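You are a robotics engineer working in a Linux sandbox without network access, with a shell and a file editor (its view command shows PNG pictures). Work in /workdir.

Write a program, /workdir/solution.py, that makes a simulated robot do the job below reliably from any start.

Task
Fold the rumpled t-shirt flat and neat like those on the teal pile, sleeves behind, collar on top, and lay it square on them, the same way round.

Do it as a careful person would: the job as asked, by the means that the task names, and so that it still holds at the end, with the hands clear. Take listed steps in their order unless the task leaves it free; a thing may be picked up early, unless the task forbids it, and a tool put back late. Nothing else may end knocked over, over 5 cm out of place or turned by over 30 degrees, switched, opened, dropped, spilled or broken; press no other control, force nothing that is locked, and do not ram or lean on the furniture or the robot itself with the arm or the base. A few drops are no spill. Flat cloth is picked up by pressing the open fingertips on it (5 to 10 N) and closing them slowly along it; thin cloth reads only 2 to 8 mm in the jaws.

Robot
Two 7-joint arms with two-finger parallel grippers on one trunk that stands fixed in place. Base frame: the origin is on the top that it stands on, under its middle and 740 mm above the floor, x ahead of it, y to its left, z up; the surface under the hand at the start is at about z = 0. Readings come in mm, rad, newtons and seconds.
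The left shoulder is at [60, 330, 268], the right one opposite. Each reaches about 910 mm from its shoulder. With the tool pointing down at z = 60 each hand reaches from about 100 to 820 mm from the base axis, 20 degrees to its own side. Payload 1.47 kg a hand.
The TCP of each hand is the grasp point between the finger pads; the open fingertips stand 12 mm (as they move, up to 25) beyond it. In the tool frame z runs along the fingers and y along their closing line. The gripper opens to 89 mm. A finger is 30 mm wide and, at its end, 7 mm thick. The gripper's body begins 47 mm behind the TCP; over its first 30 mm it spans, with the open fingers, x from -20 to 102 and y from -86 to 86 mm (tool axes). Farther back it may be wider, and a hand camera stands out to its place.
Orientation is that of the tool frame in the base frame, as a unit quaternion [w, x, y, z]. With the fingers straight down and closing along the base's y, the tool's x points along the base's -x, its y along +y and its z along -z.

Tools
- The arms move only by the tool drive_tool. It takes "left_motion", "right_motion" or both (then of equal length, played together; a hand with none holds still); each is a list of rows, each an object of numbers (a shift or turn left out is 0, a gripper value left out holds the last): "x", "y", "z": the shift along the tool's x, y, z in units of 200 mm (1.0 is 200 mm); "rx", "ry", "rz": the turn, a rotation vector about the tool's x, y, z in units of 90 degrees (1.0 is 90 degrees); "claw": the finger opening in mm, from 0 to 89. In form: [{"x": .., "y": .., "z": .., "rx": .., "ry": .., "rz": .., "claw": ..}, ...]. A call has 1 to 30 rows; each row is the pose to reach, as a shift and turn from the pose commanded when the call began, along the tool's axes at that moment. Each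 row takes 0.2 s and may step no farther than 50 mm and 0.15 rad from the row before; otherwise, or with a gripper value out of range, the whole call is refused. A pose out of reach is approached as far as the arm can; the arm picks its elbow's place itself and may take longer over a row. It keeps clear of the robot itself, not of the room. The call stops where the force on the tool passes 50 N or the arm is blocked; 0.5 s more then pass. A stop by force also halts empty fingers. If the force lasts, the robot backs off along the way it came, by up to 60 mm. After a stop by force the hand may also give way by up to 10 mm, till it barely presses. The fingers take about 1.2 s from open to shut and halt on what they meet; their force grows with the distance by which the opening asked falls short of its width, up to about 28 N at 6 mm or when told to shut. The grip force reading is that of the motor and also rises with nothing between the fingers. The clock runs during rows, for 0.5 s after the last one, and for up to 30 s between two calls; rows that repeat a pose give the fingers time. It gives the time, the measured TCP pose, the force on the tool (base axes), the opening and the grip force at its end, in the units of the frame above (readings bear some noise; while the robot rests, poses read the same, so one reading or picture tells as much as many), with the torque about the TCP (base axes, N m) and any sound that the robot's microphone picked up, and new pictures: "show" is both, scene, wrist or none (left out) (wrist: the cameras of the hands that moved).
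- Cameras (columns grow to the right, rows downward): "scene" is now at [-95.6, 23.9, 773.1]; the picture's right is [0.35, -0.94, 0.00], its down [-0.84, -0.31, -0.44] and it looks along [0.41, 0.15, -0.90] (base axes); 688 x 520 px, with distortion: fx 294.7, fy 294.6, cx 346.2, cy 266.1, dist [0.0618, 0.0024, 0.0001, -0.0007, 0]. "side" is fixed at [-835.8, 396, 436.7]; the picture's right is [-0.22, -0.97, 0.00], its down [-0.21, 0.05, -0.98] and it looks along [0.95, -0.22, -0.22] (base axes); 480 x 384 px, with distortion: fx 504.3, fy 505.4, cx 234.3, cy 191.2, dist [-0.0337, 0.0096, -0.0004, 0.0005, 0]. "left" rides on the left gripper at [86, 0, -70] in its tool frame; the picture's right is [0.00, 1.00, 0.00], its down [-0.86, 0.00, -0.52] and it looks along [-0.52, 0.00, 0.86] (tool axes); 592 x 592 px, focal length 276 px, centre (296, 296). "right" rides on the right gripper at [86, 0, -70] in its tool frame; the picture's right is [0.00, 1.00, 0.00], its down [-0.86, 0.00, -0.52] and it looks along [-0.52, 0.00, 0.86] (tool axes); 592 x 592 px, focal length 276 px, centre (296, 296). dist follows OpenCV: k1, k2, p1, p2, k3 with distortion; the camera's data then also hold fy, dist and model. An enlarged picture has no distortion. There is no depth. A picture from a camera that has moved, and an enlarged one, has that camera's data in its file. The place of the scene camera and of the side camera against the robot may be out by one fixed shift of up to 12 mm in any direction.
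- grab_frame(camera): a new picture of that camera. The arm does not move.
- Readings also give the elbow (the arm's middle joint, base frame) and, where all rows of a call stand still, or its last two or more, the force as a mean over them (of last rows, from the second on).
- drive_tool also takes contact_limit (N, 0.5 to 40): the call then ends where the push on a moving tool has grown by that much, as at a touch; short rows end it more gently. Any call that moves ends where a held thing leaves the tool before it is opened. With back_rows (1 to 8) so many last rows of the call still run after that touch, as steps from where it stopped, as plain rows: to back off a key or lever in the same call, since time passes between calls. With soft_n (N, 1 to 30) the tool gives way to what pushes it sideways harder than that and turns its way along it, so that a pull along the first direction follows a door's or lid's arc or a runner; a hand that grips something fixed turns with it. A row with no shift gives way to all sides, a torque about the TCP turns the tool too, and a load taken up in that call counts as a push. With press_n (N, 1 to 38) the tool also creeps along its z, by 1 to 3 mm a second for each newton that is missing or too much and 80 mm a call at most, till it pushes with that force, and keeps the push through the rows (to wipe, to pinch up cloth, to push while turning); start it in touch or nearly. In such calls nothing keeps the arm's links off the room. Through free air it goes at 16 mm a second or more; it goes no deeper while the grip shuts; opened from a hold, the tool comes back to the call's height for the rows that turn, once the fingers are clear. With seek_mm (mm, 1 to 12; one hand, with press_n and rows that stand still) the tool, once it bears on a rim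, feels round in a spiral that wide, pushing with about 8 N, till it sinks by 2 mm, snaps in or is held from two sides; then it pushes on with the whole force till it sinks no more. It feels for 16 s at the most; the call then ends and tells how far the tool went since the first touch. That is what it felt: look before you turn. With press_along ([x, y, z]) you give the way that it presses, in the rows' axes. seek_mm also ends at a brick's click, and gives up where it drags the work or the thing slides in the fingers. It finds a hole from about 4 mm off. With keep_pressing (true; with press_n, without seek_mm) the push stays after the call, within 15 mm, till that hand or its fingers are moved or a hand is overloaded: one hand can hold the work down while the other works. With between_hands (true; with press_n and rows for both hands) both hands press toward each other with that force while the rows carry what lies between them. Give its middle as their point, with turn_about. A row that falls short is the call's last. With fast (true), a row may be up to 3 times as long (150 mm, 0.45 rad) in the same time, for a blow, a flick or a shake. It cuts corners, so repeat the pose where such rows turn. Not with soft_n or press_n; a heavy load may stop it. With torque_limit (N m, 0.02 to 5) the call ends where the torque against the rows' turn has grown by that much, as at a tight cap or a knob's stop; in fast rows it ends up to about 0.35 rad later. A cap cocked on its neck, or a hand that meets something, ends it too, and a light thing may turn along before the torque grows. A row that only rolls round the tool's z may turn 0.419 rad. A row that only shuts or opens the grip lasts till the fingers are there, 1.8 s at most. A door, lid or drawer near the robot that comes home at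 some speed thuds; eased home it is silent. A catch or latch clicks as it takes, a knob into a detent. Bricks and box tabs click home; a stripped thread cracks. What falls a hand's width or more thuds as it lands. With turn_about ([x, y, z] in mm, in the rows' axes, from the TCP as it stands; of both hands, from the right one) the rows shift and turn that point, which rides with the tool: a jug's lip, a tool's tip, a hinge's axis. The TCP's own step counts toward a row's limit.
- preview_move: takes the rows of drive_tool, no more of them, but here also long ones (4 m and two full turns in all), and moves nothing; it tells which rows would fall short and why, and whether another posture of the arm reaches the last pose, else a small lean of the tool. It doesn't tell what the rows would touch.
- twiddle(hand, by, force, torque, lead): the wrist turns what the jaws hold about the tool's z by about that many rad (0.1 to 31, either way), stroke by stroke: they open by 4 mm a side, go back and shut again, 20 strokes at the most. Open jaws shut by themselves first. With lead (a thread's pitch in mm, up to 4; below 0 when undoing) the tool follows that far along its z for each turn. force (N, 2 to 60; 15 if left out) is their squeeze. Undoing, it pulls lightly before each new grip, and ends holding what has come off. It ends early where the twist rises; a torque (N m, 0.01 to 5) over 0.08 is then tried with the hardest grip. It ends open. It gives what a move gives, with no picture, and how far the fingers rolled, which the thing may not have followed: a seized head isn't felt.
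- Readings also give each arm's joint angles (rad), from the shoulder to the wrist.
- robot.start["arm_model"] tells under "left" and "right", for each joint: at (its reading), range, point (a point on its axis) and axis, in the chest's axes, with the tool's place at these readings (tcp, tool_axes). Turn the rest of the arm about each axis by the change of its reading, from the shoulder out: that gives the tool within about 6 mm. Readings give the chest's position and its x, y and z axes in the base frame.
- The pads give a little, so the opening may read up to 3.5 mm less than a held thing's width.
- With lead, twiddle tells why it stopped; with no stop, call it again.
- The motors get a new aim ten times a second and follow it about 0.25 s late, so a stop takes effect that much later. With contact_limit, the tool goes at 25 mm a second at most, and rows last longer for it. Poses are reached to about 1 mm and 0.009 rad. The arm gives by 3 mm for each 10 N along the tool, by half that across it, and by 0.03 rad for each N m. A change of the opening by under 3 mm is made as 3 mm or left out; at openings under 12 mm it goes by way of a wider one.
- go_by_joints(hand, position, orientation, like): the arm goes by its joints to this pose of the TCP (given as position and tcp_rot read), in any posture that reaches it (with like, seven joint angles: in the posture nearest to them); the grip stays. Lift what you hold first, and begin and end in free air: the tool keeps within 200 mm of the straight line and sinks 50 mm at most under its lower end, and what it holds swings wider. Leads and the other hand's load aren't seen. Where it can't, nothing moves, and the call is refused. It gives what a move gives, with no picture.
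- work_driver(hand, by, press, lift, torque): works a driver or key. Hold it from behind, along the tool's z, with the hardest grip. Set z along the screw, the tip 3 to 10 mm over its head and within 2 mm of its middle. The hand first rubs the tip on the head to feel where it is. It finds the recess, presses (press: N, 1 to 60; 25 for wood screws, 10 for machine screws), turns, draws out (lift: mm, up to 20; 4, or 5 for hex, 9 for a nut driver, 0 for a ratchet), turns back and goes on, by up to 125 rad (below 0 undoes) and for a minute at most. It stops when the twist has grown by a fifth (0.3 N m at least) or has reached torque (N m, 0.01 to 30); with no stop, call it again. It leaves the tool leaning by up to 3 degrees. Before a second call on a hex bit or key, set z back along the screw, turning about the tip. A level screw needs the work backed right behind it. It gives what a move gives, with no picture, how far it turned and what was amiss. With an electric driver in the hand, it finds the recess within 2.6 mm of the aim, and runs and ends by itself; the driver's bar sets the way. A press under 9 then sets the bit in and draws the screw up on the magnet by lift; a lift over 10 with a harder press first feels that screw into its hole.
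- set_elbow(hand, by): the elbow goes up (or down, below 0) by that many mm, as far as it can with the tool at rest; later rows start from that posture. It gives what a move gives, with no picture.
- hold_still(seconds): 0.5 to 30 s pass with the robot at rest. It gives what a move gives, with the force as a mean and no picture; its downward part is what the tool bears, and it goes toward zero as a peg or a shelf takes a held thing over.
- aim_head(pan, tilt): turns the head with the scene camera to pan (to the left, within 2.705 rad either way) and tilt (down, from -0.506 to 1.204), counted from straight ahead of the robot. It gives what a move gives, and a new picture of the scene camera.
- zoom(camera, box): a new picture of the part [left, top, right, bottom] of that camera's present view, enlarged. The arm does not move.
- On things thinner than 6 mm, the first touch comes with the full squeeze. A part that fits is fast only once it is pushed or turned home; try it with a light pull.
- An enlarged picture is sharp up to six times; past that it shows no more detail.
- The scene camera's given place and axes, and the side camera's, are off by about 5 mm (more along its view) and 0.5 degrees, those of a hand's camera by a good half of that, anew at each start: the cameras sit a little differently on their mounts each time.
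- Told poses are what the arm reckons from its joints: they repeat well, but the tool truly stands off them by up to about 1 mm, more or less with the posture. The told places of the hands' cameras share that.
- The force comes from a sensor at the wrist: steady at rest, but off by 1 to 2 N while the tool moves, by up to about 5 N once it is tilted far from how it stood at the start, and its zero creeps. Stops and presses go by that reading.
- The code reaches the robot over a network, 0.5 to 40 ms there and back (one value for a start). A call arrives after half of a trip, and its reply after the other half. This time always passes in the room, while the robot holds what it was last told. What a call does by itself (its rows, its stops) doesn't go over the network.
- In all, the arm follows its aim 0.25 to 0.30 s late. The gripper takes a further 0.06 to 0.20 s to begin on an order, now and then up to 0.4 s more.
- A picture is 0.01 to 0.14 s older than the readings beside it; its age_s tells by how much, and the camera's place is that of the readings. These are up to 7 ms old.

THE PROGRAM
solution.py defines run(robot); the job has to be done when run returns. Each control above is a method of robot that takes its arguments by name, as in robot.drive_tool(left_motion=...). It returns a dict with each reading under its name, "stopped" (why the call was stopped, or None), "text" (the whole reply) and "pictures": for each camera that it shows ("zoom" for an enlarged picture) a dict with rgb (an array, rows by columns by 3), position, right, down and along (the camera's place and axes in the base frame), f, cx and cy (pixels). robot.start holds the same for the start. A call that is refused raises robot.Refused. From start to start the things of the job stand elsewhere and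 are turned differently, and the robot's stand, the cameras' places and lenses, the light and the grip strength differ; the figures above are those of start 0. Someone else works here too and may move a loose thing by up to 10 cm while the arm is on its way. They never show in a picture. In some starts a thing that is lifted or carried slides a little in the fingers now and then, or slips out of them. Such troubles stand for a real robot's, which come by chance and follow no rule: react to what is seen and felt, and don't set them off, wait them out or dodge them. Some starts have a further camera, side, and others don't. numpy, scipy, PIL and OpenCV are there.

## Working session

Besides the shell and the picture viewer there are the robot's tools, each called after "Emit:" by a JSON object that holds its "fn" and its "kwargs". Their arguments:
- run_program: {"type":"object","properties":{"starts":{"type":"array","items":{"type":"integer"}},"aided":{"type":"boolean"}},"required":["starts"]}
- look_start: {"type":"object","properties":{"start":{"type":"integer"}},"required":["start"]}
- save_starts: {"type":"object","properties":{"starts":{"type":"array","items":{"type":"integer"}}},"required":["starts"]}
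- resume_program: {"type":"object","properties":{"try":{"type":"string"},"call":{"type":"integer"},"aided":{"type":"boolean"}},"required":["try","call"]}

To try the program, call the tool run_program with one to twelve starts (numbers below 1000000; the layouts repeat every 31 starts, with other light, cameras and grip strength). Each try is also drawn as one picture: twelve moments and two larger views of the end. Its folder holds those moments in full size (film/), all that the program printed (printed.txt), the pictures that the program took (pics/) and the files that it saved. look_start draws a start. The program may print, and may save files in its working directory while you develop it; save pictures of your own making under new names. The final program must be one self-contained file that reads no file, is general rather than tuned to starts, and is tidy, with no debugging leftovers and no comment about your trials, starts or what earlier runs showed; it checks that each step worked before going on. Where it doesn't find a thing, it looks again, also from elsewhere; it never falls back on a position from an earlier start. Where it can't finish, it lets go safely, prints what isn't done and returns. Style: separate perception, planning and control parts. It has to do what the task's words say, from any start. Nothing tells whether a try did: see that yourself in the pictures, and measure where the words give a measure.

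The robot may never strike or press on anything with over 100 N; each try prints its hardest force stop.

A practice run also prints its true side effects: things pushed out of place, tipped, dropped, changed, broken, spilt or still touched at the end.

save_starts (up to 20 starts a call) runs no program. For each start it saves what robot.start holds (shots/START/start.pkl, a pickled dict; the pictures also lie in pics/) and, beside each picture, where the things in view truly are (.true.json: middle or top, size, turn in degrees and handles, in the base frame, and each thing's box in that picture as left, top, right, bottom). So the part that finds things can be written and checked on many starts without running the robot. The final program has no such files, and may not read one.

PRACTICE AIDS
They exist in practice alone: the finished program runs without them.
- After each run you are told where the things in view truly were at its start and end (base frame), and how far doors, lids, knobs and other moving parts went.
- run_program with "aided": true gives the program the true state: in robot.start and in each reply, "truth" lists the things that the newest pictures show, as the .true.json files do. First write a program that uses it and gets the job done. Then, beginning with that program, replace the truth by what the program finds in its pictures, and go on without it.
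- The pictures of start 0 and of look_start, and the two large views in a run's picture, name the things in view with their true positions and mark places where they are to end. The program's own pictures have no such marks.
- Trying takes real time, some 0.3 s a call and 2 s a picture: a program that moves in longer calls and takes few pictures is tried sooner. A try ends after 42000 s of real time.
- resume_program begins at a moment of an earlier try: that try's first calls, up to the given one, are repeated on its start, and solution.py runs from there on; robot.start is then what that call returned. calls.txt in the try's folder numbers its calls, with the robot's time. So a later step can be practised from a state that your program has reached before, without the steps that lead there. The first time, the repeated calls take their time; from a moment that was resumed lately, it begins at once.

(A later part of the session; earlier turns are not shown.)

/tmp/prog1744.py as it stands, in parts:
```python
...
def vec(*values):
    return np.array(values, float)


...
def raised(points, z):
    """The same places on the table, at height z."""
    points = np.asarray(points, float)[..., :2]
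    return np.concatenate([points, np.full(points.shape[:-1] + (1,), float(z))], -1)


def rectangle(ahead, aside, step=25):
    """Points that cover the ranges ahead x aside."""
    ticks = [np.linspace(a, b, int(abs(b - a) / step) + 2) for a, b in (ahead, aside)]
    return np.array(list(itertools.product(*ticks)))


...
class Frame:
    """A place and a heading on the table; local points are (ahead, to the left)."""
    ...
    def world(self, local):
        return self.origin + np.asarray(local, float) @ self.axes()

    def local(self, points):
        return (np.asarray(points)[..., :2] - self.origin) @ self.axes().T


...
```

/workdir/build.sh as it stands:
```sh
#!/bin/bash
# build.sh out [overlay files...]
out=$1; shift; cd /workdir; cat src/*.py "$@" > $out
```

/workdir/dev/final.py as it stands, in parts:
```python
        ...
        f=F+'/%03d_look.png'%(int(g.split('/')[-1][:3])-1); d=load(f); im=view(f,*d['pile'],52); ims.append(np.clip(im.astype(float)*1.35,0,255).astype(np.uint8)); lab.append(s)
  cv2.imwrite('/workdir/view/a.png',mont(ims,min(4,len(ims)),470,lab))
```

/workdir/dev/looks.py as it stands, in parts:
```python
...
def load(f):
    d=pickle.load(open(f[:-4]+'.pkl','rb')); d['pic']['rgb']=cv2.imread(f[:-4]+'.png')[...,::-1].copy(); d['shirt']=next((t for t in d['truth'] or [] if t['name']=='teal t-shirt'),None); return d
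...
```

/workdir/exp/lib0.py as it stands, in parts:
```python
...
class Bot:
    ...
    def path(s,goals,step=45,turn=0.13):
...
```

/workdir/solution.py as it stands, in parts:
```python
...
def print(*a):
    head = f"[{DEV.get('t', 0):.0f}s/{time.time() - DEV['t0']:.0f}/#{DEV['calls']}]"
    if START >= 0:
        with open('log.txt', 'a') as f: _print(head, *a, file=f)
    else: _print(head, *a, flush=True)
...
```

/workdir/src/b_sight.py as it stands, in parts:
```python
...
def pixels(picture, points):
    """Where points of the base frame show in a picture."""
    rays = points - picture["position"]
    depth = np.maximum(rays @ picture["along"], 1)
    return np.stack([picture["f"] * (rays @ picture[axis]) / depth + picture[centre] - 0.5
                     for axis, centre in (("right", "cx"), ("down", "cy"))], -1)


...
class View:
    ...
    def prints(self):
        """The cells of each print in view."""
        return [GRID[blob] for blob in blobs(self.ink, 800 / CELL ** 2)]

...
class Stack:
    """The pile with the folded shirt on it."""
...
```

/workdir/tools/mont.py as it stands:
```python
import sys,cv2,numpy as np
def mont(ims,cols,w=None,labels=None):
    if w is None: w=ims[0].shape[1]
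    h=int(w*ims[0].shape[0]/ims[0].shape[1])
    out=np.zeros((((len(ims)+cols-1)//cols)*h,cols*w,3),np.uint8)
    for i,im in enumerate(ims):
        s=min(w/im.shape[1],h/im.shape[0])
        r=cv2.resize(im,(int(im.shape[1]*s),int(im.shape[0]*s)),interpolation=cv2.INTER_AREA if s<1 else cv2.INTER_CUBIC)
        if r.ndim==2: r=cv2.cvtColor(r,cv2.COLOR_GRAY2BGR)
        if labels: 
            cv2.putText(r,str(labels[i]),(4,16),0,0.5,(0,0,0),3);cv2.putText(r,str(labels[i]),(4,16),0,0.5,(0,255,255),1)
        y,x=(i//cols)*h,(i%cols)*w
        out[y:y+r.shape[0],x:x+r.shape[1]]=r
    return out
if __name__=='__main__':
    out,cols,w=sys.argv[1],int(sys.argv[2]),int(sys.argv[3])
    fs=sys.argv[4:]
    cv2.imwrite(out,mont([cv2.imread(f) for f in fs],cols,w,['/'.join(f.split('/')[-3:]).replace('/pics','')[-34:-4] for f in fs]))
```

```bash
cd /workdir; grep -n "def reply" -A14 sim/mock.py | cut -c1-220; (timeout 560 python dev/runmock.py 16 "rounds=4,lg=20,state=ctl.flat((280,-230),0,True)" > /tmp/m16.txt 2>&1 & timeout 560 python dev/runmock.py 0 "rounds=4,lg=20,state=ctl.flat((380,-150),0,True)" > /tmp/m0.txt 2>&1; wait); grep -v "held\|pinched" /tmp/m16.txt | cut -c1-200; grep -v "held\|pinched" /tmp/m0.txt | cut -c1-200
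```

```text
204:    def reply(s,cams=()):
205-        r={'stopped':None,'text':'','t':round(s.t,1),'chest position':s.st['chest position'],'chest axes':s.st['chest axes'],'head pan, tilt':list(s.head)}
206-        for h,H in s.h.items():
207-            r.update({h+'_position':H.p.round(1).tolist(),h+'_tcp_rot':R2q(H.R),h+'_contact_force':(H.F+s.rng.normal(0,.25,3)).round(1).tolist(),h+'_opening':round(float(H.w),1),h+'_finger_force':0.,h+'_joint angles'
208-        r['pictures']={n:s.render(s.cam(n)) for n in cams}
209-        if s.aided and cams: r['truth']=[s.truth()]
210-        return r
211-    def pt(s,a,l): return s.c.X[s.c.at(a,l),:3].astype(float)
212-    def truth(s):
213-        X=s.c.X[:,:3]
214-        return dict(name='teal t-shirt',centre=X.mean(0).round().tolist(),own_corners=[s.pt(*p).round().tolist() for p in((-160,0),(160,0),(263,297),(-263,297))],neck=s.pt(0,397).round().tolist(),top_z=round(float(X[
215-    def render(s,cam,debug=False):
216-        W,Hh=cam.pop('size'); own=cam.pop('own',None); c=s.c; o=np.array(cam['position'],float); al=np.array(cam['along'])
217-        u,v=np.meshgrid((np.arange(0,W,2,dtype=np.float32)+1-cam['cx'])/cam['f'],(np.arange(0,Hh,2,dtype=np.float32)+1-cam['cy'])/cam['f'])
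218-        d=[u*cam['right'][i]+v*cam['down'][i]+al[i] for i in range(3)]; t=np.where(d[2]<-1e-3,-o[2]/np.minimum(d[2],-1e-3),1e5); x,y=o[0]+t*d[0],o[1]+t*d[1]
[15s/6/#10] pile (array([259.3, 117.8]), np.float64(-150.0), [('left', 1), ('right', 1), ('right', -1)]) []
[33s/10/#23] shirt (picture 6) at [ 278. -230.] area 1380 seen 0.94 len 512
[33s/10/#23]       truth {'own_corners': [[75.0, -70.0, 2.0], [75.0, -390.0, 2.0], [371.0, -486.0, 2.0], [371.0, 26.0, 2.0]], 'neck': [467.0, -230.0, 2.0], 'top_z': 2}
[33s/10/#23]       shoulders [[445.0, -106.0], [443.0, -357.0]]
[33s/10/#23]       hem [[85.0, -91.0], [96.0, -268.0]]
[33s/13/#23] Step: lay
[33s/13/#23] ERRAND lay 1 ('left', 'right') pinch [ 444. -232.    0.] 89 252 landing [ 520. -245.  417.] [ 178. -245.   25.] 90 {'left': 0, 'right': 1}
[48s/19/#31]    stopped: stopped: contact limit
[49s/20/#33]       hanging (np.int64(374), False)
[49s/21/#33]       fitted [ 520. -245.  394.] [ 178. -245.   25.] 90 248
[68s/29/#43] shirt (picture 8) at [ 297. -254.] area 1384 seen 0.80 len 509
[68s/29/#43]       truth {'own_corners': [[500.0, -86.0, 1.0], [500.0, -406.0, 2.0], [204.0, -501.0, 2.0], [207.0, -21.0, 38.0]], 'neck': [108.0, -245.0, 2.0], 'top_z': 38}
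[68s/29/#43]       body ([377.0, -245.0], 180)
[68s/29/#43]       print_in None
[68s/29/#43]       fold_line None
[68s/29/#43]       end_places [[485.0, -382.0], [485.0, -110.0]]
[68s/33/#43] Step: lay
[68s/33/#43] ERRAND lay -1 ('left', 'right') pinch [ 485. -246.    0.] 90 272 landing [ 535. -245.  432.] [ 178. -245.   25.] 90 {'left': 0, 'right': 1}
[85s/39/#52]    stopped: stopped: contact limit
[87s/40/#54]       hanging (np.int64(402), True)
[87s/42/#54]       fitted [ 565. -245.  422.] [ 178. -245.   25.] 90 269
[105s/50/#64] shirt (picture 10) at [ 322. -245.] area 1368 seen 0.84 len 512
[105s/50/#64]       truth {'own_corners': [[128.0, -86.0, 2.0], [128.0, -406.0, 2.0], [424.0, -501.0, 2.0], [424.0, 11.0, 2.0]], 'neck': [514.0, -245.0, -13.0], 'top_z': 3}
[105s/50/#64]       body ([252.0, -245.0], 0)
[105s/50/#64]       print_in [150.0, -1.0]
[105s/50/#64]       fold_line ([310.0, -246.0], 0)
[105s/64/#64] Step: halve
[105s/64/#64] ERRAND halve -1 ('left', 'right') pinch [ 310. -246.    0.] 90 245 landing [ 386. -225.  265.] [280. -41.  12.] 30 {'left': 0, 'right': 0}
[120s/76/#73]    stopped: stopped: contact limit
[121s/78/#74]       fitted [ 386. -225.  265.] [280. -41.  12.] 30 240
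[137s/88/#88] shirt (picture 11) at [ 309. -103.] area 810 seen 0.91 len 474
[137s/88/#88]       truth {'own_corners': [[494.0, -93.0, 2.0], [217.0, -253.0, 2.0], [128.0, -214.0, 2.0], [488.0, -11.0, 2.0]], 'neck': [370.0, -206.0, 2.0], 'top_z': 21}
[137s/88/#88]       print_in [92.0, -3.0]
[137s/88/#88]       pack ([321.0, -122.0], -60)
[139s/91/#90] pile (array([259.6, 117.2]), np.float64(-150.0), [('left', 1), ('right', 1), ('right', -1)]) []
[139s/93/#90] Step: stack
[139s/93/#90] ERRAND stack 0 ('left', 'right') pinch [386. -54.   0.] 120 140 landing [320.  59. 422.] [315.  67.  56.] 30 {'left': 0, 'right': 1}
[196s/126/#125] Not done: the shirt does not lie folded on the pile
{'x': (7, 14), 'y': (-2, 1), 'z': (41, 70), 'neck': [17.0, 99.0, 44.0]}
[19s/6/#10] pile (array([236.2, -50.9]), np.float64(6.3), [('left', 1), ('right', 1), ('right', -1)]) []
[37s/10/#24] shirt (picture 6) at [ 380. -151.] area 1100 seen 0.81 len 512
[37s/10/#24]       truth {'own_corners': [[175.0, 10.0, 2.0], [178.0, -315.0, 2.0], [473.0, -407.0, 2.0], [476.0, 104.0, 2.0]], 'neck': [569.0, -152.0, 2.0], 'top_z': 2}
[37s/10/#24]       shoulders [[545.0, -23.0], [545.0, -279.0]]
[37s/11/#24]       hem [[199.0, -303.0], [430.0, -350.0]]
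[37s/14/#24] Step: lay
[37s/14/#24] ERRAND lay 1 ('left', 'right') pinch [ 545. -151.    0.] 90 256 landing [579. 285. 417.] [197. 285.  25.] 90 {'left': 0, 'right': 1}
[54s/22/#36]    stopped: stopped: contact limit
[56s/23/#38]       hanging (np.int64(362), False)
[56s/24/#38]       fitted [544. 285. 382.] [197. 285.  25.] 90 254
[72s/31/#48] shirt (picture 8) at [332. 281.] area 1187 seen 1.00 len 481
[72s/31/#48]       truth {'own_corners': [[534.0, 442.0, 2.0], [532.0, 121.0, 2.0], [236.0, 247.0, 2.0], [267.0, 418.0, 2.0]], 'neck': [144.0, 285.0, 2.0], 'top_z': 20}
[72s/31/#48]       body ([372.0, 281.0], 180)
[72s/31/#48]       print_in None
[72s/31/#48]       fold_line None
[72s/31/#48]       end_places [[519.0, 146.0], [519.0, 418.0]]
[72s/35/#48] Step: lay
[72s/35/#48] ERRAND lay -1 ('left', 'right') pinch [519. 282.   0.] 90 272 landing [575. 285. 432.] [178. 285.  25.] 90 {'left': 0, 'right': 1}
[86s/42/#57]    stopped: stopped: contact limit
[87s/43/#59]       hanging (np.int64(402), True)
[87s/45/#59]       fitted [565. 285. 422.] [178. 285.  25.] 90 268
[104s/52/#70] shirt (picture 10) at [334. 286.] area 1204 seen 0.97 len 476
[104s/52/#70]       truth {'own_corners': [[131.0, 447.0, 2.0], [130.0, 126.0, 2.0], [430.0, 233.0, 7.0], [427.0, 323.0, 6.0]], 'neck': [521.0, 288.0, 2.0], 'top_z': 24}
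[104s/52/#70]       body ([318.0, 285.0], -1)
[104s/52/#70]       print_in [84.0, 4.0]
[104s/52/#70]       fold_line ([310.0, 287.0], -1)
[104s/58/#70] Step: halve
[104s/58/#70] ERRAND halve -1 ('left', 'right') pinch [310. 287.   0.] 89 245 landing [442. 304. 265.] [230. 304.  12.] 90 {'left': 0, 'right': 1}
[119s/63/#79]    stopped: stopped: contact limit
[119s/64/#80]       fitted [442. 304. 265.] [230. 304.  12.] 90 242
[137s/71/#91] shirt (picture 11) at [326. 266.] area 766 seen 1.00 len 419
[137s/71/#91]       truth {'own_corners': [[374.0, 457.0, 2.0], [368.0, 138.0, 2.0], [335.0, 55.0, 5.0], [335.0, 345.0, 11.0]], 'neck': [428.0, 311.0, 2.0], 'top_z': 26}
[137s/71/#91]       print_in [102.0, 7.0]
[137s/71/#91]       pack ([326.0, 308.0], 0)
[145s/75/#97] pile (array([238.3, -52.9]), np.float64(6.0), [('left', 1), ('right', 1), ('right', -1)]) []
[145s/76/#97] Step: stack
[145s/76/#97] ERRAND stack 0 ('left', 'right') pinch [300. 218.   0.] 180 140 landing [ 224. -136.  422.] [ 223. -126.   56.] 186 {'left': 0, 'right': 1}
[216s/115/#142] Not done: the shirt does not lie folded on the pile
{'x': (-16, -9), 'y': (-5, 8), 'z': (38, 76), 'neck': [-6.0, 106.0, 44.0]}
```

```bash
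cd /workdir; sed -i -e :a -e '/^\n*$/{$d;N;ba' -e '}' src/e_control.py; ./build.sh solution.py; cp -r src old/src_v10; python -c "import solution; print('ok')"; python -m pyflakes solution.py 2>&1 | head; grep -n "DEV\|truth\|open(" solution.py | head; awk 'length>120' solution.py | wc -l; wc -l solution.py
```

```text
ok
python3.13: No module named pyflakes
0
1627 solution.py
```

Emit:
{"fn": "run_program", "kwargs": {"starts": [312,319,322,323,328,331,332,337,324,311,317,321], "aided": false}}

```text
start 312: the program ran to its end; ended at 330 s after 161 calls; force stops 0; side effects: none; picture: runs/019_start312/film.png
truly, at the start (base frame, mm): teal t-shirt middle [298.0, 14.0, 26.0], its own corners (two of the hem, then the upper outer ends) [[284.0, 27.0, 1.0], [293.0, -40.0, 1.0], [299.0, -81.0, 5.0], [266.0, 107.0, 1.0]], the middle of its top edge [253.0, -92.0, 1.0], 24% lying open; folded teal t-shirt middle [318.0, 348.0, 31.0], turned 90.0 degrees; folded teal t-shirt middle [320.0, 357.0, 10.0], turned 88.0 degrees
truly, at the end (base frame, mm): teal t-shirt middle [334.0, 354.0, 58.0], its own corners (two of the hem, then the upper outer ends) [[226.0, 322.0, 50.0], [273.0, 366.0, 43.0], [328.0, 330.0, 42.0], [299.0, 383.0, 53.0]], the middle of its top edge [230.0, 347.0, 50.0], 27% lying open; folded teal t-shirt middle [318.0, 348.0, 31.0], turned 90.0 degrees; folded teal t-shirt middle [319.0, 357.0, 10.0], turned 88.0 degrees
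Step: draw out
Step: spread
Step: lay
Step: halve
Step: stack
A step went wrong: an arm fell short
A step went wrong: the arms have no clear way
A step went wrong: the arms have no clear way
A step went wrong: the arms have no clear way
A step went wrong: the arms have no clear way
A step went wrong: the arms have no clear way
A step went wrong: the arms have no clear way
Not done: the shirt does not lie folded on the pile

start 319: the program ran to its end; ended at 437 s after 217 calls; force stops 0; side effects: none; picture: runs/019_start319/film.png
truly, at the start (base frame, mm): teal t-shirt middle [318.0, -289.0, 26.0], its own corners (two of the hem, then the upper outer ends) [[300.0, -283.0, 1.0], [335.0, -340.0, 1.0], [357.0, -375.0, 5.0], [250.0, -217.0, 1.0]], the middle of its top edge [320.0, -404.0, 1.0], 24% lying open; folded teal t-shirt middle [202.0, 82.0, 31.0], turned 84.0 degrees; folded teal t-shirt middle [204.0, 96.0, 10.0], turned 81.0 degrees
truly, at the end (base frame, mm): teal t-shirt middle [212.0, 87.0, 54.0], its own corners (two of the hem, then the upper outer ends) [[137.0, 104.0, 48.0], [126.0, 118.0, 43.0], [217.0, 49.0, 42.0], [154.0, 108.0, 59.0]], the middle of its top edge [103.0, 110.0, 43.0], 29% lying open; folded teal t-shirt middle [202.0, 82.0, 31.0], turned 84.0 degrees; folded teal t-shirt middle [204.0, 96.0, 10.0], turned 81.0 degrees
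Step: draw out
Step: spread
Step: lay
Step: halve
Step: stack
The shirt lies folded on the pile.

start 322: the program ran to its end; ended at 437 s after 231 calls; force stops 0; side effects: none; picture: runs/019_start322/film.png
truly, at the start (base frame, mm): teal t-shirt middle [271.0, -248.0, 26.0], its own corners (two of the hem, then the upper outer ends) [[254.0, -240.0, 1.0], [286.0, -299.0, 1.0], [306.0, -336.0, 5.0], [208.0, -172.0, 1.0]], the middle of its top edge [267.0, -363.0, 1.0], 24% lying open; folded teal t-shirt middle [249.0, 134.0, 31.0], turned 62.0 degrees; folded teal t-shirt middle [256.0, 136.0, 10.0], turned 59.0 degrees
truly, at the end (base frame, mm): teal t-shirt middle [262.0, 133.0, 54.0], its own corners (two of the hem, then the upper outer ends) [[177.0, 144.0, 43.0], [190.0, 177.0, 46.0], [222.0, 113.0, 42.0], [235.0, 164.0, 54.0]], the middle of its top edge [169.0, 179.0, 47.0], 28% lying open; folded teal t-shirt middle [249.0, 134.0, 31.0], turned 61.0 degrees; folded teal t-shirt middle [256.0, 136.0, 10.0], turned 59.0 degrees
Step: draw out
Step: spread
Step: lay
Step: halve
Step: stack
The shirt lies folded on the pile.

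start 323: the program ran to its end; ended at 413 s after 217 calls; force stops 0; side effects: none; picture: runs/019_start323/film.png
truly, at the start (base frame, mm): teal t-shirt middle [269.0, 97.0, 26.0], its own corners (two of the hem, then the upper outer ends) [[250.0, 98.0, 1.0], [300.0, 54.0, 1.0], [332.0, 26.0, 5.0], [184.0, 147.0, 1.0]], the middle of its top edge [304.0, -12.0, 1.0], 24% lying open; folded teal t-shirt middle [264.0, 410.0, 31.0], turned 108.0 degrees; folded teal t-shirt middle [262.0, 414.0, 10.0], turned 105.0 degrees
truly, at the end (base frame, mm): teal t-shirt middle [262.0, 412.0, 55.0], its own corners (two of the hem, then the upper outer ends) [[214.0, 374.0, 57.0], [173.0, 406.0, 43.0], [247.0, 389.0, 43.0], [216.0, 437.0, 57.0]], the middle of its top edge [164.0, 380.0, 45.0], 28% lying open; folded teal t-shirt middle [264.0, 410.0, 31.0], turned 108.0 degrees; folded teal t-shirt middle [261.0, 414.0, 10.0], turned 105.0 degrees
Step: draw out
Step: spread
Step: lay
Step: halve
Step: stack
The shirt lies folded on the pile.

start 328: the program ran to its end; ended at 468 s after 245 calls; force stops 0; side effects: none; picture: runs/019_start328/film.png
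truly, at the start (base frame, mm): teal t-shirt middle [250.0, -252.0, 26.0], its own corners (two of the hem, then the upper outer ends) [[233.0, -243.0, 1.0], [259.0, -305.0, 1.0], [276.0, -343.0, 5.0], [194.0, -171.0, 1.0]], the middle of its top edge [235.0, -366.0, 1.0], 24% lying open; folded teal t-shirt middle [231.0, 139.0, 31.0], turned 74.0 degrees; folded teal t-shirt middle [236.0, 147.0, 10.0], turned 71.0 degrees
truly, at the end (base frame, mm): teal t-shirt middle [244.0, 134.0, 53.0], its own corners (two of the hem, then the upper outer ends) [[123.0, 130.0, 52.0], [154.0, 156.0, 43.0], [219.0, 99.0, 42.0], [227.0, 182.0, 51.0]], the middle of its top edge [145.0, 168.0, 51.0], 29% lying open; folded teal t-shirt middle [231.0, 139.0, 31.0], turned 74.0 degrees; folded teal t-shirt middle [236.0, 147.0, 10.0], turned 71.0 degrees
Step: draw out
Step: spread
Step: lay
Step: halve
Step: stack
The shirt lies folded on the pile.

start 331: the program ran to its end; ended at 424 s after 209 calls; force stops 0; side effects: none; picture: runs/019_start331/film.png
truly, at the start (base frame, mm): teal t-shirt middle [257.0, -120.0, 26.0], its own corners (two of the hem, then the upper outer ends) [[240.0, -111.0, 1.0], [266.0, -173.0, 1.0], [283.0, -211.0, 5.0], [202.0, -38.0, 1.0]], the middle of its top edge [242.0, -234.0, 1.0], 24% lying open; folded teal t-shirt middle [225.0, 112.0, 31.0], turned 93.0 degrees; folded teal t-shirt middle [224.0, 119.0, 10.0], turned 90.0 degrees
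truly, at the end (base frame, mm): teal t-shirt middle [238.0, 123.0, 53.0], its own corners (two of the hem, then the upper outer ends) [[134.0, 97.0, 50.0], [147.0, 123.0, 43.0], [239.0, 82.0, 43.0], [200.0, 158.0, 51.0]], the middle of its top edge [132.0, 121.0, 54.0], 29% lying open; folded teal t-shirt middle [225.0, 112.0, 31.0], turned 93.0 degrees; folded teal t-shirt middle [225.0, 119.0, 10.0], turned 90.0 degrees
Step: draw out
Step: spread
Step: lay
Step: halve
Step: stack
The shirt lies folded on the pile.

start 332: the program ran to its end; ended at 476 s after 261 calls; force stops 0; side effects: none; picture: runs/019_start332/film.png
truly, at the start (base frame, mm): teal t-shirt middle [196.0, -64.0, 26.0], its own corners (two of the hem, then the upper outer ends) [[177.0, -62.0, 1.0], [224.0, -109.0, 1.0], [254.0, -139.0, 5.0], [114.0, -9.0, 1.0]], the middle of its top edge [225.0, -175.0, 1.0], 24% lying open; folded teal t-shirt middle [285.0, 154.0, 31.0], turned 88.0 degrees; folded teal t-shirt middle [286.0, 165.0, 10.0], turned 86.0 degrees
truly, at the end (base frame, mm): teal t-shirt middle [299.0, 164.0, 53.0], its own corners (two of the hem, then the upper outer ends) [[198.0, 147.0, 46.0], [211.0, 180.0, 43.0], [284.0, 140.0, 43.0], [273.0, 195.0, 55.0]], the middle of its top edge [188.0, 174.0, 46.0], 28% lying open; folded teal t-shirt middle [284.0, 154.0, 31.0], turned 89.0 degrees; folded teal t-shirt middle [286.0, 165.0, 10.0], turned 86.0 degrees
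Step: draw out
Step: spread
Step: lay
Step: halve
Step: stack
The shirt lies folded on the pile.

start 337: the program ran to its end; ended at 457 s after 253 calls; force stops 0; side effects: none; picture: runs/019_start337/film.png
truly, at the start (base frame, mm): teal t-shirt middle [338.0, -203.0, 26.0], its own corners (two of the hem, then the upper outer ends) [[321.0, -195.0, 1.0], [348.0, -256.0, 1.0], [366.0, -294.0, 5.0], [280.0, -123.0, 1.0]], the middle of its top edge [325.0, -318.0, 1.0], 24% lying open; folded teal t-shirt middle [248.0, 76.0, 31.0], turned 63.0 degrees; folded teal t-shirt middle [255.0, 78.0, 10.0], turned 60.0 degrees
truly, at the end (base frame, mm): teal t-shirt middle [256.0, 78.0, 55.0], its own corners (two of the hem, then the upper outer ends) [[144.0, 110.0, 44.0], [185.0, 114.0, 43.0], [244.0, 58.0, 43.0], [236.0, 116.0, 61.0]], the middle of its top edge [165.0, 129.0, 49.0], 27% lying open; folded teal t-shirt middle [249.0, 76.0, 31.0], turned 62.0 degrees; folded teal t-shirt middle [255.0, 78.0, 10.0], turned 60.0 degrees
Step: draw out
Step: spread
Step: lay
Step: halve
A step went wrong: an arm fell short
Step: halve
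Step: stack
The shirt lies folded on the pile.

start 324: the program ran to its end; ended at 463 s after 244 calls; force stops 0; side effects: none; picture: runs/019_start324/film.png
truly, at the start (base frame, mm): teal t-shirt middle [283.0, -231.0, 26.0], its own corners (two of the hem, then the upper outer ends) [[264.0, -232.0, 1.0], [318.0, -271.0, 1.0], [353.0, -295.0, 5.0], [193.0, -191.0, 1.0]], the middle of its top edge [330.0, -336.0, 1.0], 24% lying open; folded teal t-shirt middle [226.0, 59.0, 31.0], turned 69.0 degrees; folded teal t-shirt middle [232.0, 62.0, 10.0], turned 66.0 degrees
truly, at the end (base frame, mm): teal t-shirt middle [245.0, 62.0, 54.0], its own corners (two of the hem, then the upper outer ends) [[127.0, 85.0, 43.0], [177.0, 86.0, 43.0], [232.0, 30.0, 43.0], [238.0, 99.0, 62.0]], the middle of its top edge [148.0, 115.0, 48.0], 27% lying open; folded teal t-shirt middle [229.0, 65.0, 31.0], turned 67.0 degrees; folded teal t-shirt middle [232.0, 63.0, 10.0], turned 66.0 degrees
Step: draw out
Step: spread
Step: lay
Step: halve
A step went wrong: an arm fell short
Step: halve
Step: stack
The shirt lies folded on the pile.

start 311: the program ran to its end; ended at 515 s after 276 calls; force stops 0; side effects: none; picture: runs/019_start311/film.png
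truly, at the start (base frame, mm): teal t-shirt middle [169.0, -30.0, 26.0], its own corners (two of the hem, then the upper outer ends) [[183.0, -43.0, 1.0], [172.0, 23.0, 1.0], [165.0, 64.0, 5.0], [204.0, -122.0, 1.0]], the middle of its top edge [210.0, 77.0, 1.0], 24% lying open; folded teal t-shirt middle [290.0, -231.0, 31.0], turned -88.0 degrees; folded teal t-shirt middle [289.0, -239.0, 10.0], turned -91.0 degrees
truly, at the end (base frame, mm): teal t-shirt middle [278.0, -236.0, 54.0], its own corners (two of the hem, then the upper outer ends) [[384.0, -192.0, 43.0], [357.0, -214.0, 43.0], [248.0, -216.0, 43.0], [333.0, -267.0, 52.0]], the middle of its top edge [386.0, -242.0, 53.0], 27% lying open; folded teal t-shirt middle [290.0, -231.0, 31.0], turned -88.0 degrees; folded teal t-shirt middle [289.0, -239.0, 10.0], turned -91.0 degrees
Step: draw out
Step: spread
Step: draw out
Step: spread
Step: lay
Step: halve
Step: stack
The shirt lies folded on the pile.

start 317: the program ran to its end; ended at 514 s after 270 calls; force stops 0; side effects: none; picture: runs/019_start317/film.png
truly, at the start (base frame, mm): teal t-shirt middle [213.0, 123.0, 26.0], its own corners (two of the hem, then the upper outer ends) [[230.0, 115.0, 1.0], [203.0, 176.0, 1.0], [185.0, 214.0, 5.0], [271.0, 43.0, 1.0]], the middle of its top edge [226.0, 237.0, 1.0], 24% lying open; folded teal t-shirt middle [268.0, -238.0, 31.0], turned -71.0 degrees; folded teal t-shirt middle [271.0, -243.0, 10.0], turned -74.0 degrees
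truly, at the end (base frame, mm): teal t-shirt middle [257.0, -245.0, 53.0], its own corners (two of the hem, then the upper outer ends) [[337.0, -189.0, 53.0], [343.0, -225.0, 43.0], [262.0, -207.0, 43.0], [295.0, -282.0, 51.0]], the middle of its top edge [358.0, -207.0, 54.0], 28% lying open; folded teal t-shirt middle [268.0, -238.0, 31.0], turned -71.0 degrees; folded teal t-shirt middle [271.0, -243.0, 10.0], turned -74.0 degrees
Step: draw out
Step: spread
Step: draw out
Step: spread
Step: lay
Step: lay
Step: halve
Step: stack
The shirt lies folded on the pile.

start 321: the program ran to its end; ended at 488 s after 232 calls; force stops 0; side effects: none; picture: runs/019_start321/film.png
truly, at the start (base frame, mm): teal t-shirt middle [319.0, 130.0, 26.0], its own corners (two of the hem, then the upper outer ends) [[302.0, 140.0, 1.0], [326.0, 77.0, 1.0], [341.0, 38.0, 5.0], [266.0, 214.0, 1.0]], the middle of its top edge [300.0, 17.0, 1.0], 24% lying open; folded teal t-shirt middle [195.0, 499.0, 31.0], turned 84.0 degrees; folded teal t-shirt middle [197.0, 512.0, 10.0], turned 82.0 degrees
truly, at the end (base frame, mm): teal t-shirt middle [199.0, 526.0, 54.0], its own corners (two of the hem, then the upper outer ends) [[124.0, 508.0, 52.0], [111.0, 537.0, 43.0], [167.0, 498.0, 42.0], [180.0, 547.0, 62.0]], the middle of its top edge [90.0, 512.0, 49.0], 29% lying open; folded teal t-shirt middle [192.0, 517.0, 31.0], turned 92.0 degrees; folded teal t-shirt middle [181.0, 513.0, 10.0], turned 92.0 degrees
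Step: draw out
Step: spread
Step: lay
Step: halve
Step: stack
The shirt lies folded on the pile.
```

```bash
cd /workdir; cp solution.py old/solution_019.py; ls runs/019_start312 runs/019_start312/pics runs/019_start312/film; tail -30 runs/019_start312/calls.txt; cat runs/019_start312/printed.txt
```

```text
runs/019_start312:
calls.txt
film
film.png
pics
printed.txt
solution.py

runs/019_start312/film:
00_0s.png
01_21s.png
02_43s.png
03_67s.png
04_85s.png
05_108s.png
06_135s.png
07_157s.png
08_189s.png
09_244s.png
10_291s.png
11_330s.png

runs/019_start312/pics:
000_left.json
000_left.png
000_right.json
000_right.png
000_scene.json
000_scene.png
000_side.json
000_side.png
005_left.json
005_left.png
009_right.json
009_right.png
013_left.json
013_left.png
016_left.json
016_left.png
020_left.json
020_left.png
028_right.json
028_right.png
043_right.json
043_right.png
051_left.json
051_left.png
052_right.json
052_right.png
071_right.json
071_right.png
077_left.json
077_left.png
078_right.json
078_right.png
086_scene.json
086_scene.png
105_left.json
105_left.png
107_left.json
107_left.png
113_left.json
113_left.png
114_right.json
114_right.png
144_left.json
144_left.png
148_left.json
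148_left.png
154_left.json
154_left.png
155_right.json
155_right.png
132 285.1 s set_elbow
133 285.9 s drive_tool
134 286.8 s set_elbow
135 290.1 s drive_tool
136 291.2 s set_elbow
137 292.2 s drive_tool
138 293.3 s set_elbow
139 294.2 s set_elbow
140 295.0 s drive_tool
141 295.9 s set_elbow
142 297.0 s set_elbow
143 297.8 s drive_tool
144 298.6 s set_elbow
145 299.5 s set_elbow
146 300.3 s drive_tool
147 301.4 s set_elbow
148 302.4 s set_elbow
149 303.2 s drive_tool
150 305.1 s set_elbow
151 310.0 s drive_tool
152 311.3 s drive_tool
153 314.6 s drive_tool
154 317.1 s set_elbow
155 318.7 s drive_tool
156 319.8 s set_elbow
157 321.5 s drive_tool
158 323.3 s drive_tool
159 325.5 s drive_tool
160 326.5 s drive_tool
161 329.6 s drive_tool
Step: draw out
Step: spread
Step: lay
Step: halve
Step: stack
A step went wrong: an arm fell short
A step went wrong: the arms have no clear way
A step went wrong: the arms have no clear way
A step went wrong: the arms have no clear way
A step went wrong: the arms have no clear way
A step went wrong: the arms have no clear way
A step went wrong: the arms have no clear way
Not done: the shirt does not lie folded on the pile
```

View /workdir/runs/019_start312/film.png

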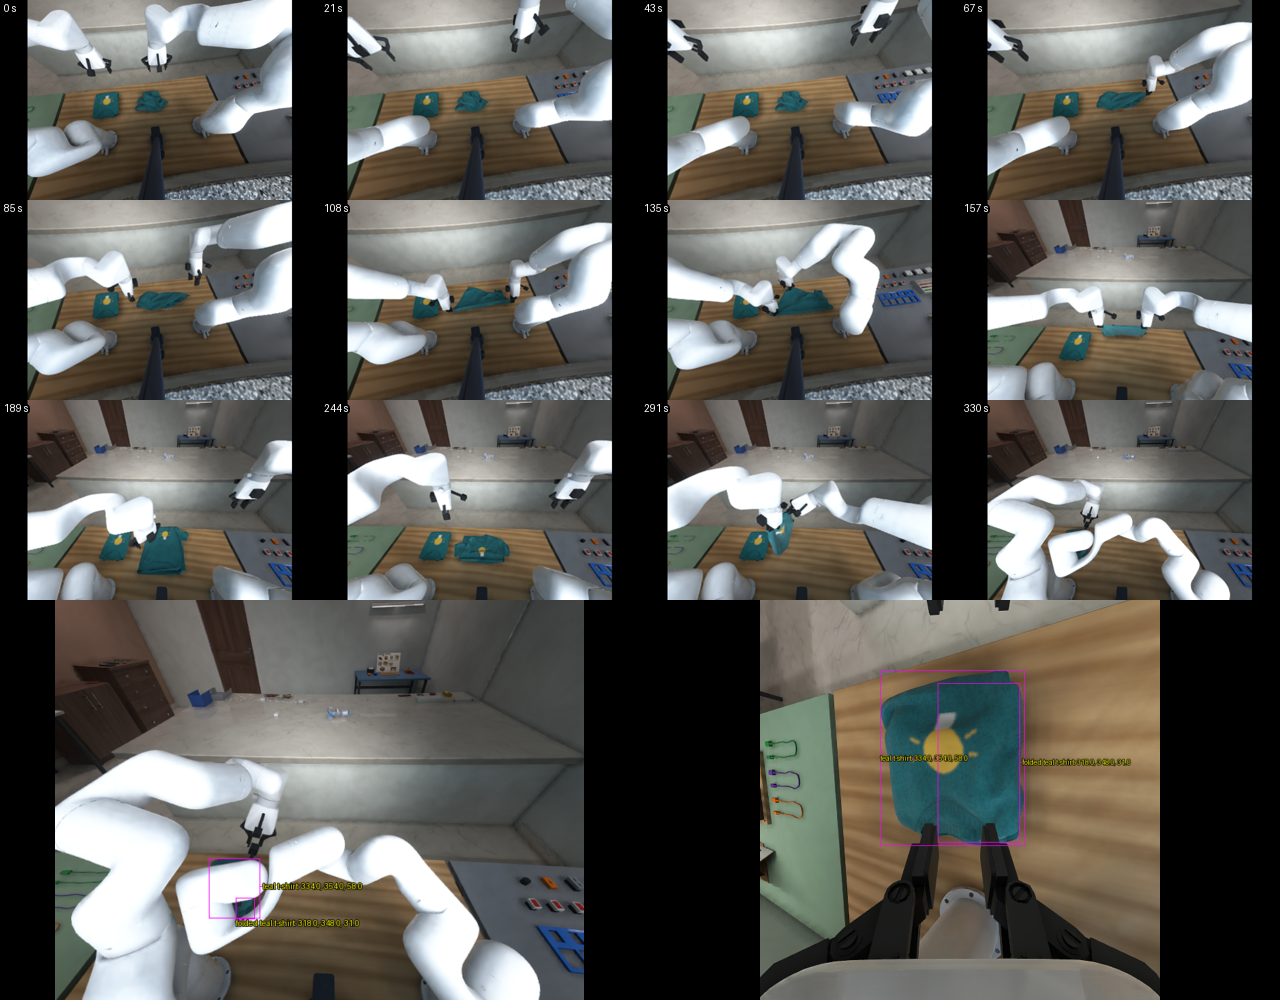

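```bash
cd /workdir; python - <<'E'
import cv2,glob,numpy as np
ims=[]
for s in (312,319,322,323,328,331,332,337,324,311,317,321):
    im=cv2.imread(f'runs/019_start{s}/film.png'); h=im.shape[0]
    c=im[600:,640:].copy(); c=cv2.resize(c[:,100:540],(440,400)); cv2.putText(c,str(s),(5,25),0,0.9,(0,255,255),2); ims.append(c)
cv2.imwrite('view/a.png',np.vstack([np.hstack(ims[i:i+4]) for i in (0,4,8)]))
E
cat runs/019_start312/pics/155_right.json; cat dev/final.py
```

```text
{"position": [327.9, 129.0, 276.8], "right": [-0.0231, 0.9657, -0.2588], "down": [0.9424, 0.1074, 0.3168], "along": [0.3338, -0.2366, -0.9125], "f": 275.6, "cx": 296.0, "cy": 296.0, "age_s": 0.122}"""final.py run starts... : top-down of the stacked shirt with the true pile's outline"""
import sys; sys.path.insert(0,'/workdir/dev'); from looks import *
import ast
def view(f,c,h,z,mm=0.8,half=170):
    d=load(f); F=Frame(np.array(c[:2]),h); g=F.world(half-np.moveaxis(np.indices((int(2*half/mm),)*2),0,-1)*mm)
    im=cv2.remap(d['pic']['rgb'][...,::-1],pixels(d['pic'],raised(g,z)).astype(np.float32),None,cv2.INTER_CUBIC)
    for m,col in((0,(255,255,255)),(15,(0,0,255))): cv2.rectangle(im,(int((half-94.5-m)/mm),int((half-114.5-m)/mm)),(int((half+94.5+m)/mm),int((half+114.5+m)/mm)),col,1)
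    return im
if __name__=='__main__':
  ims=[];lab=[]
  for s in sys.argv[2:]:
    F=f'/workdir/runs/{sys.argv[1]}_start{s}' if '_' not in s else f'/workdir/runs/{s}'; L=open(F+'/log.txt').read()
    if 'STACKED' not in L: continue
    for g in sorted(glob.glob(F+'/*_final_scene.png')):
        f=F+'/%03d_look.png'%(int(g.split('/')[-1][:3])-1); d=load(f); im=view(f,*d['pile'],52); ims.append(np.clip(im.astype(float)*1.35,0,255).astype(np.uint8)); lab.append(s)
  cv2.imwrite('/workdir/view/a.png',mont(ims,min(4,len(ims)),470,lab))
```

View /workdir/view/a.png

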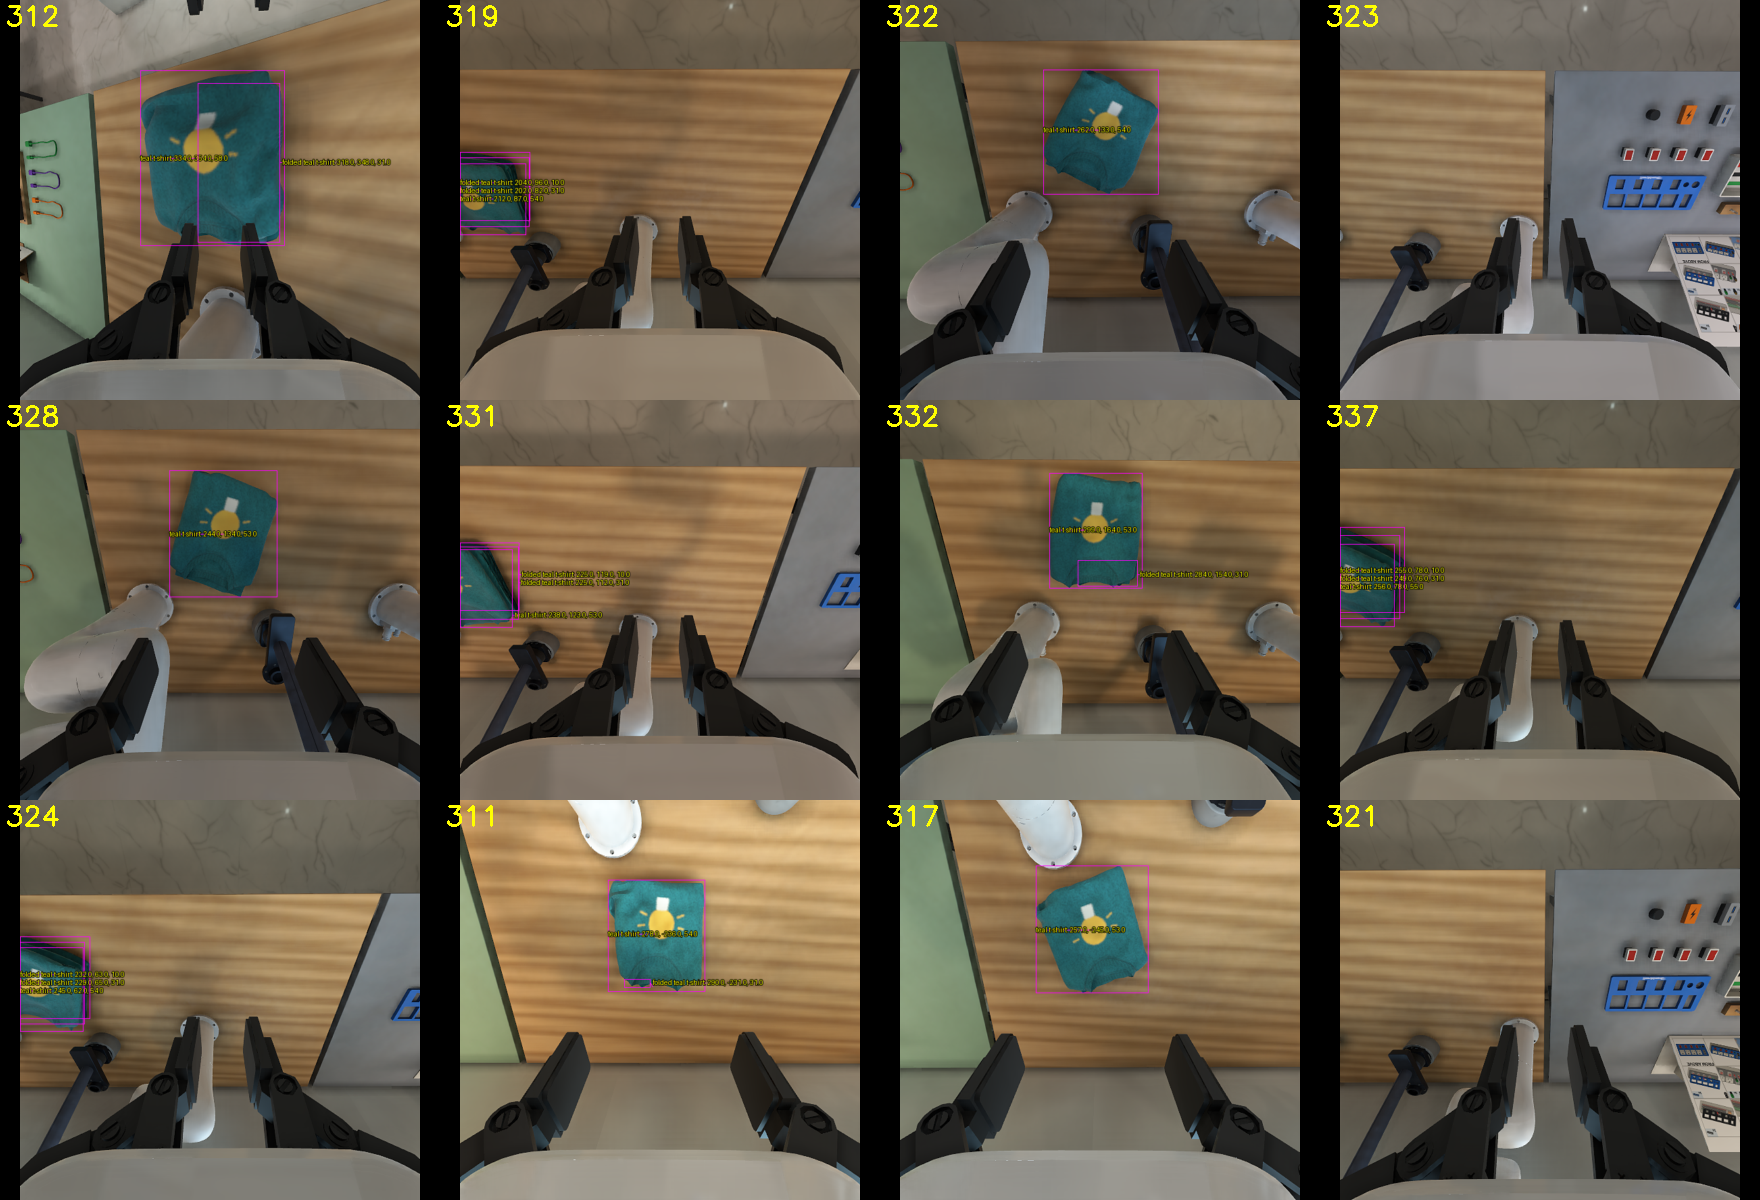

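View /workdir/runs/019_start312/film/11_330s.png

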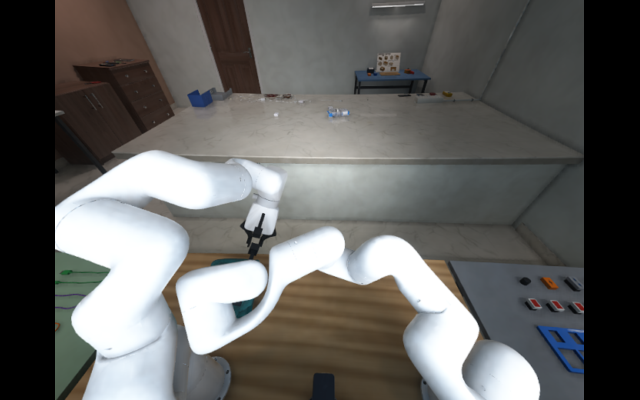

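```bash
cd /workdir; cat dev/looks.py | head -30; cat > dev/ends.py <<'E'
"""ends.py run  start:x,y,yaw ... : top-down of the last picture with the true pile's outline"""
import sys,json; sys.path.insert(0,'/workdir/dev'); from looks import *
def pic(f):
    p={k:(np.array(v) if isinstance(v,list) else v) for k,v in json.load(open(f[:-4]+'.json')).items()}; p['rgb']=cv2.imread(f)[...,::-1].copy(); return p
def view(p,c,h,z=52,mm=0.75,half=165):
    F=Frame(np.array(c[:2]),h); g=F.world(half-np.moveaxis(np.indices((int(2*half/mm),)*2),0,-1)*mm)
    im=cv2.remap(p['rgb'][...,::-1],pixels(p,raised(g,z)).astype(np.float32),None,cv2.INTER_CUBIC)
    im=np.clip(im.astype(float)*1.3,0,255).astype(np.uint8)
    for m,col in((0,(255,255,255)),(15,(0,0,255))): cv2.rectangle(im,(int((half-94.5-m)/mm),int((half-114.5-m)/mm)),(int((half+94.5+m)/mm),int((half+114.5+m)/mm)),col,1)
    return im
if __name__=='__main__':
    ims=[];lab=[]
    for a in sys.argv[2:]:
        s,r=a.split(':'); x,y,yaw=map(float,r.split(','))
        f=sorted(glob.glob(f'/workdir/runs/{sys.argv[1]}_start{s}/pics/*.png'))[-1]; p=pic(f); F=Frame(vec(x,y),yaw+90)
        ims.append(view(p,(x,y),yaw+90)); lab.append(s); S=Stack(p,F.origin)
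        if S.cells is not None: print(s,f[-14:],'extent',F.local(S.cells).min(0).round(),F.local(S.cells).max(0).round(),'size',np.ptp(F.local(S.cells),axis=0).round(),'print',[F.local(c.mean(0)).round() for c in S.view.prints()])
    cv2.imwrite('/workdir/view/a.png',mont(ims,4,440,lab))
E
python dev/ends.py 019 319:202,82,84 322:249,134,61 323:264,410,108 328:231,139,74 331:225,112,93 332:284,154,89 337:249,76,62 324:229,65,67 311:290,-231,-88 317:268,-238,-71 321:192,517,92
```

```text
"""looks.py out cols run starts... : top-down maps of every look that preceded an errand"""
import sys,glob,pickle,os,re; os.environ['OMP_NUM_THREADS']='1'; sys.path[:0]=['/workdir/tools']
exec(''.join(open(f).read() for f in sorted(glob.glob('/workdir/src/*.py'))))
from mont import mont
def load(f):
    d=pickle.load(open(f[:-4]+'.pkl','rb')); d['pic']['rgb']=cv2.imread(f[:-4]+'.png')[...,::-1].copy(); d['shirt']=next((t for t in d['truth'] or [] if t['name']=='teal t-shirt'),None); return d
def topdown(d,c=None,half=(230,300),mm=2,z=4,marks=True):
    t=d['shirt']; c=np.array(t['centre'][:2]) if c is None else c
    g=c-np.moveaxis(np.indices((int(2*half[0]/mm),int(2*half[1]/mm))),0,-1)*mm+half
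    im=cv2.remap(d['pic']['rgb'][...,::-1],pixels(d['pic'],raised(g,z)).astype(np.float32),None,cv2.INTER_LINEAR)
    if t and marks:
        for p,col in zip(t['own_corners']+[t['neck']],[(255,255,255)]*2+[(0,160,255)]*2+[(0,0,255)]):
            q=(c+half-p[:2])/mm; cv2.circle(im,(int(q[1]),int(q[0])),3,col,-1 if p[2]<6 else 1)
    return im
if __name__=='__main__':
    out,cols,run=sys.argv[1:4]; ims=[];lab=[]
    for s in sys.argv[4:]:
        fs=sorted(glob.glob(f'/workdir/runs/{run}_start{s}/[0-9]*.png')); last='start'
        for f,g in zip(fs,fs[1:]+['']):
            if 'look' in f and 'look' not in g:
                d=load(f)
                if d['shirt']: ims.append(topdown(d)); lab.append(f"{s}/{os.path.basename(f)[:3]} {last}")
            elif 'scene' in f: last=os.path.basename(f)[4:].split('_')[0]
    cv2.imwrite(out,mont(ims,int(cols),ims[0].shape[1],lab))
319 s/251_left.png extent [-110. -104.] [113.  91.] size [223. 195.] print [array([-15.,  -4.])]
322 /265_right.png extent [-105. -101.] [117. 101.] size [222. 202.] print [array([-22.,  -3.])]
323 s/252_left.png extent [-109. -100.] [119.  98.] size [228. 198.] print [array([-12.,   6.])]
328 /280_right.png extent [-117.  -91.] [113. 104.] size [230. 195.] print [array([-31.,   7.])]
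331 s/243_left.png extent [-121. -113.] [104.  87.] size [225. 199.] print [array([-34., -12.])]
332 /296_right.png extent [-123. -116.] [103.  81.] size [227. 197.] print [array([-24., -16.])]
337 s/289_left.png extent [-111. -101.] [117.  94.] size [228. 195.] print [array([-17.,  -3.])]
324 s/279_left.png extent [-127. -100.] [106.  91.] size [233. 190.] print [array([-27.,  -5.])]
311 /316_right.png extent [-116. -100.] [112.  96.] size [228. 197.] print [array([-33.,   7.])]
317 /309_right.png extent [-119. -107.] [104.  91.] size [223. 198.] print [array([-22.,  -3.])]
321 s/269_left.png extent [-114. -108.] [112.  93.] size [226. 201.] print [array([-17.,  -7.])]
```

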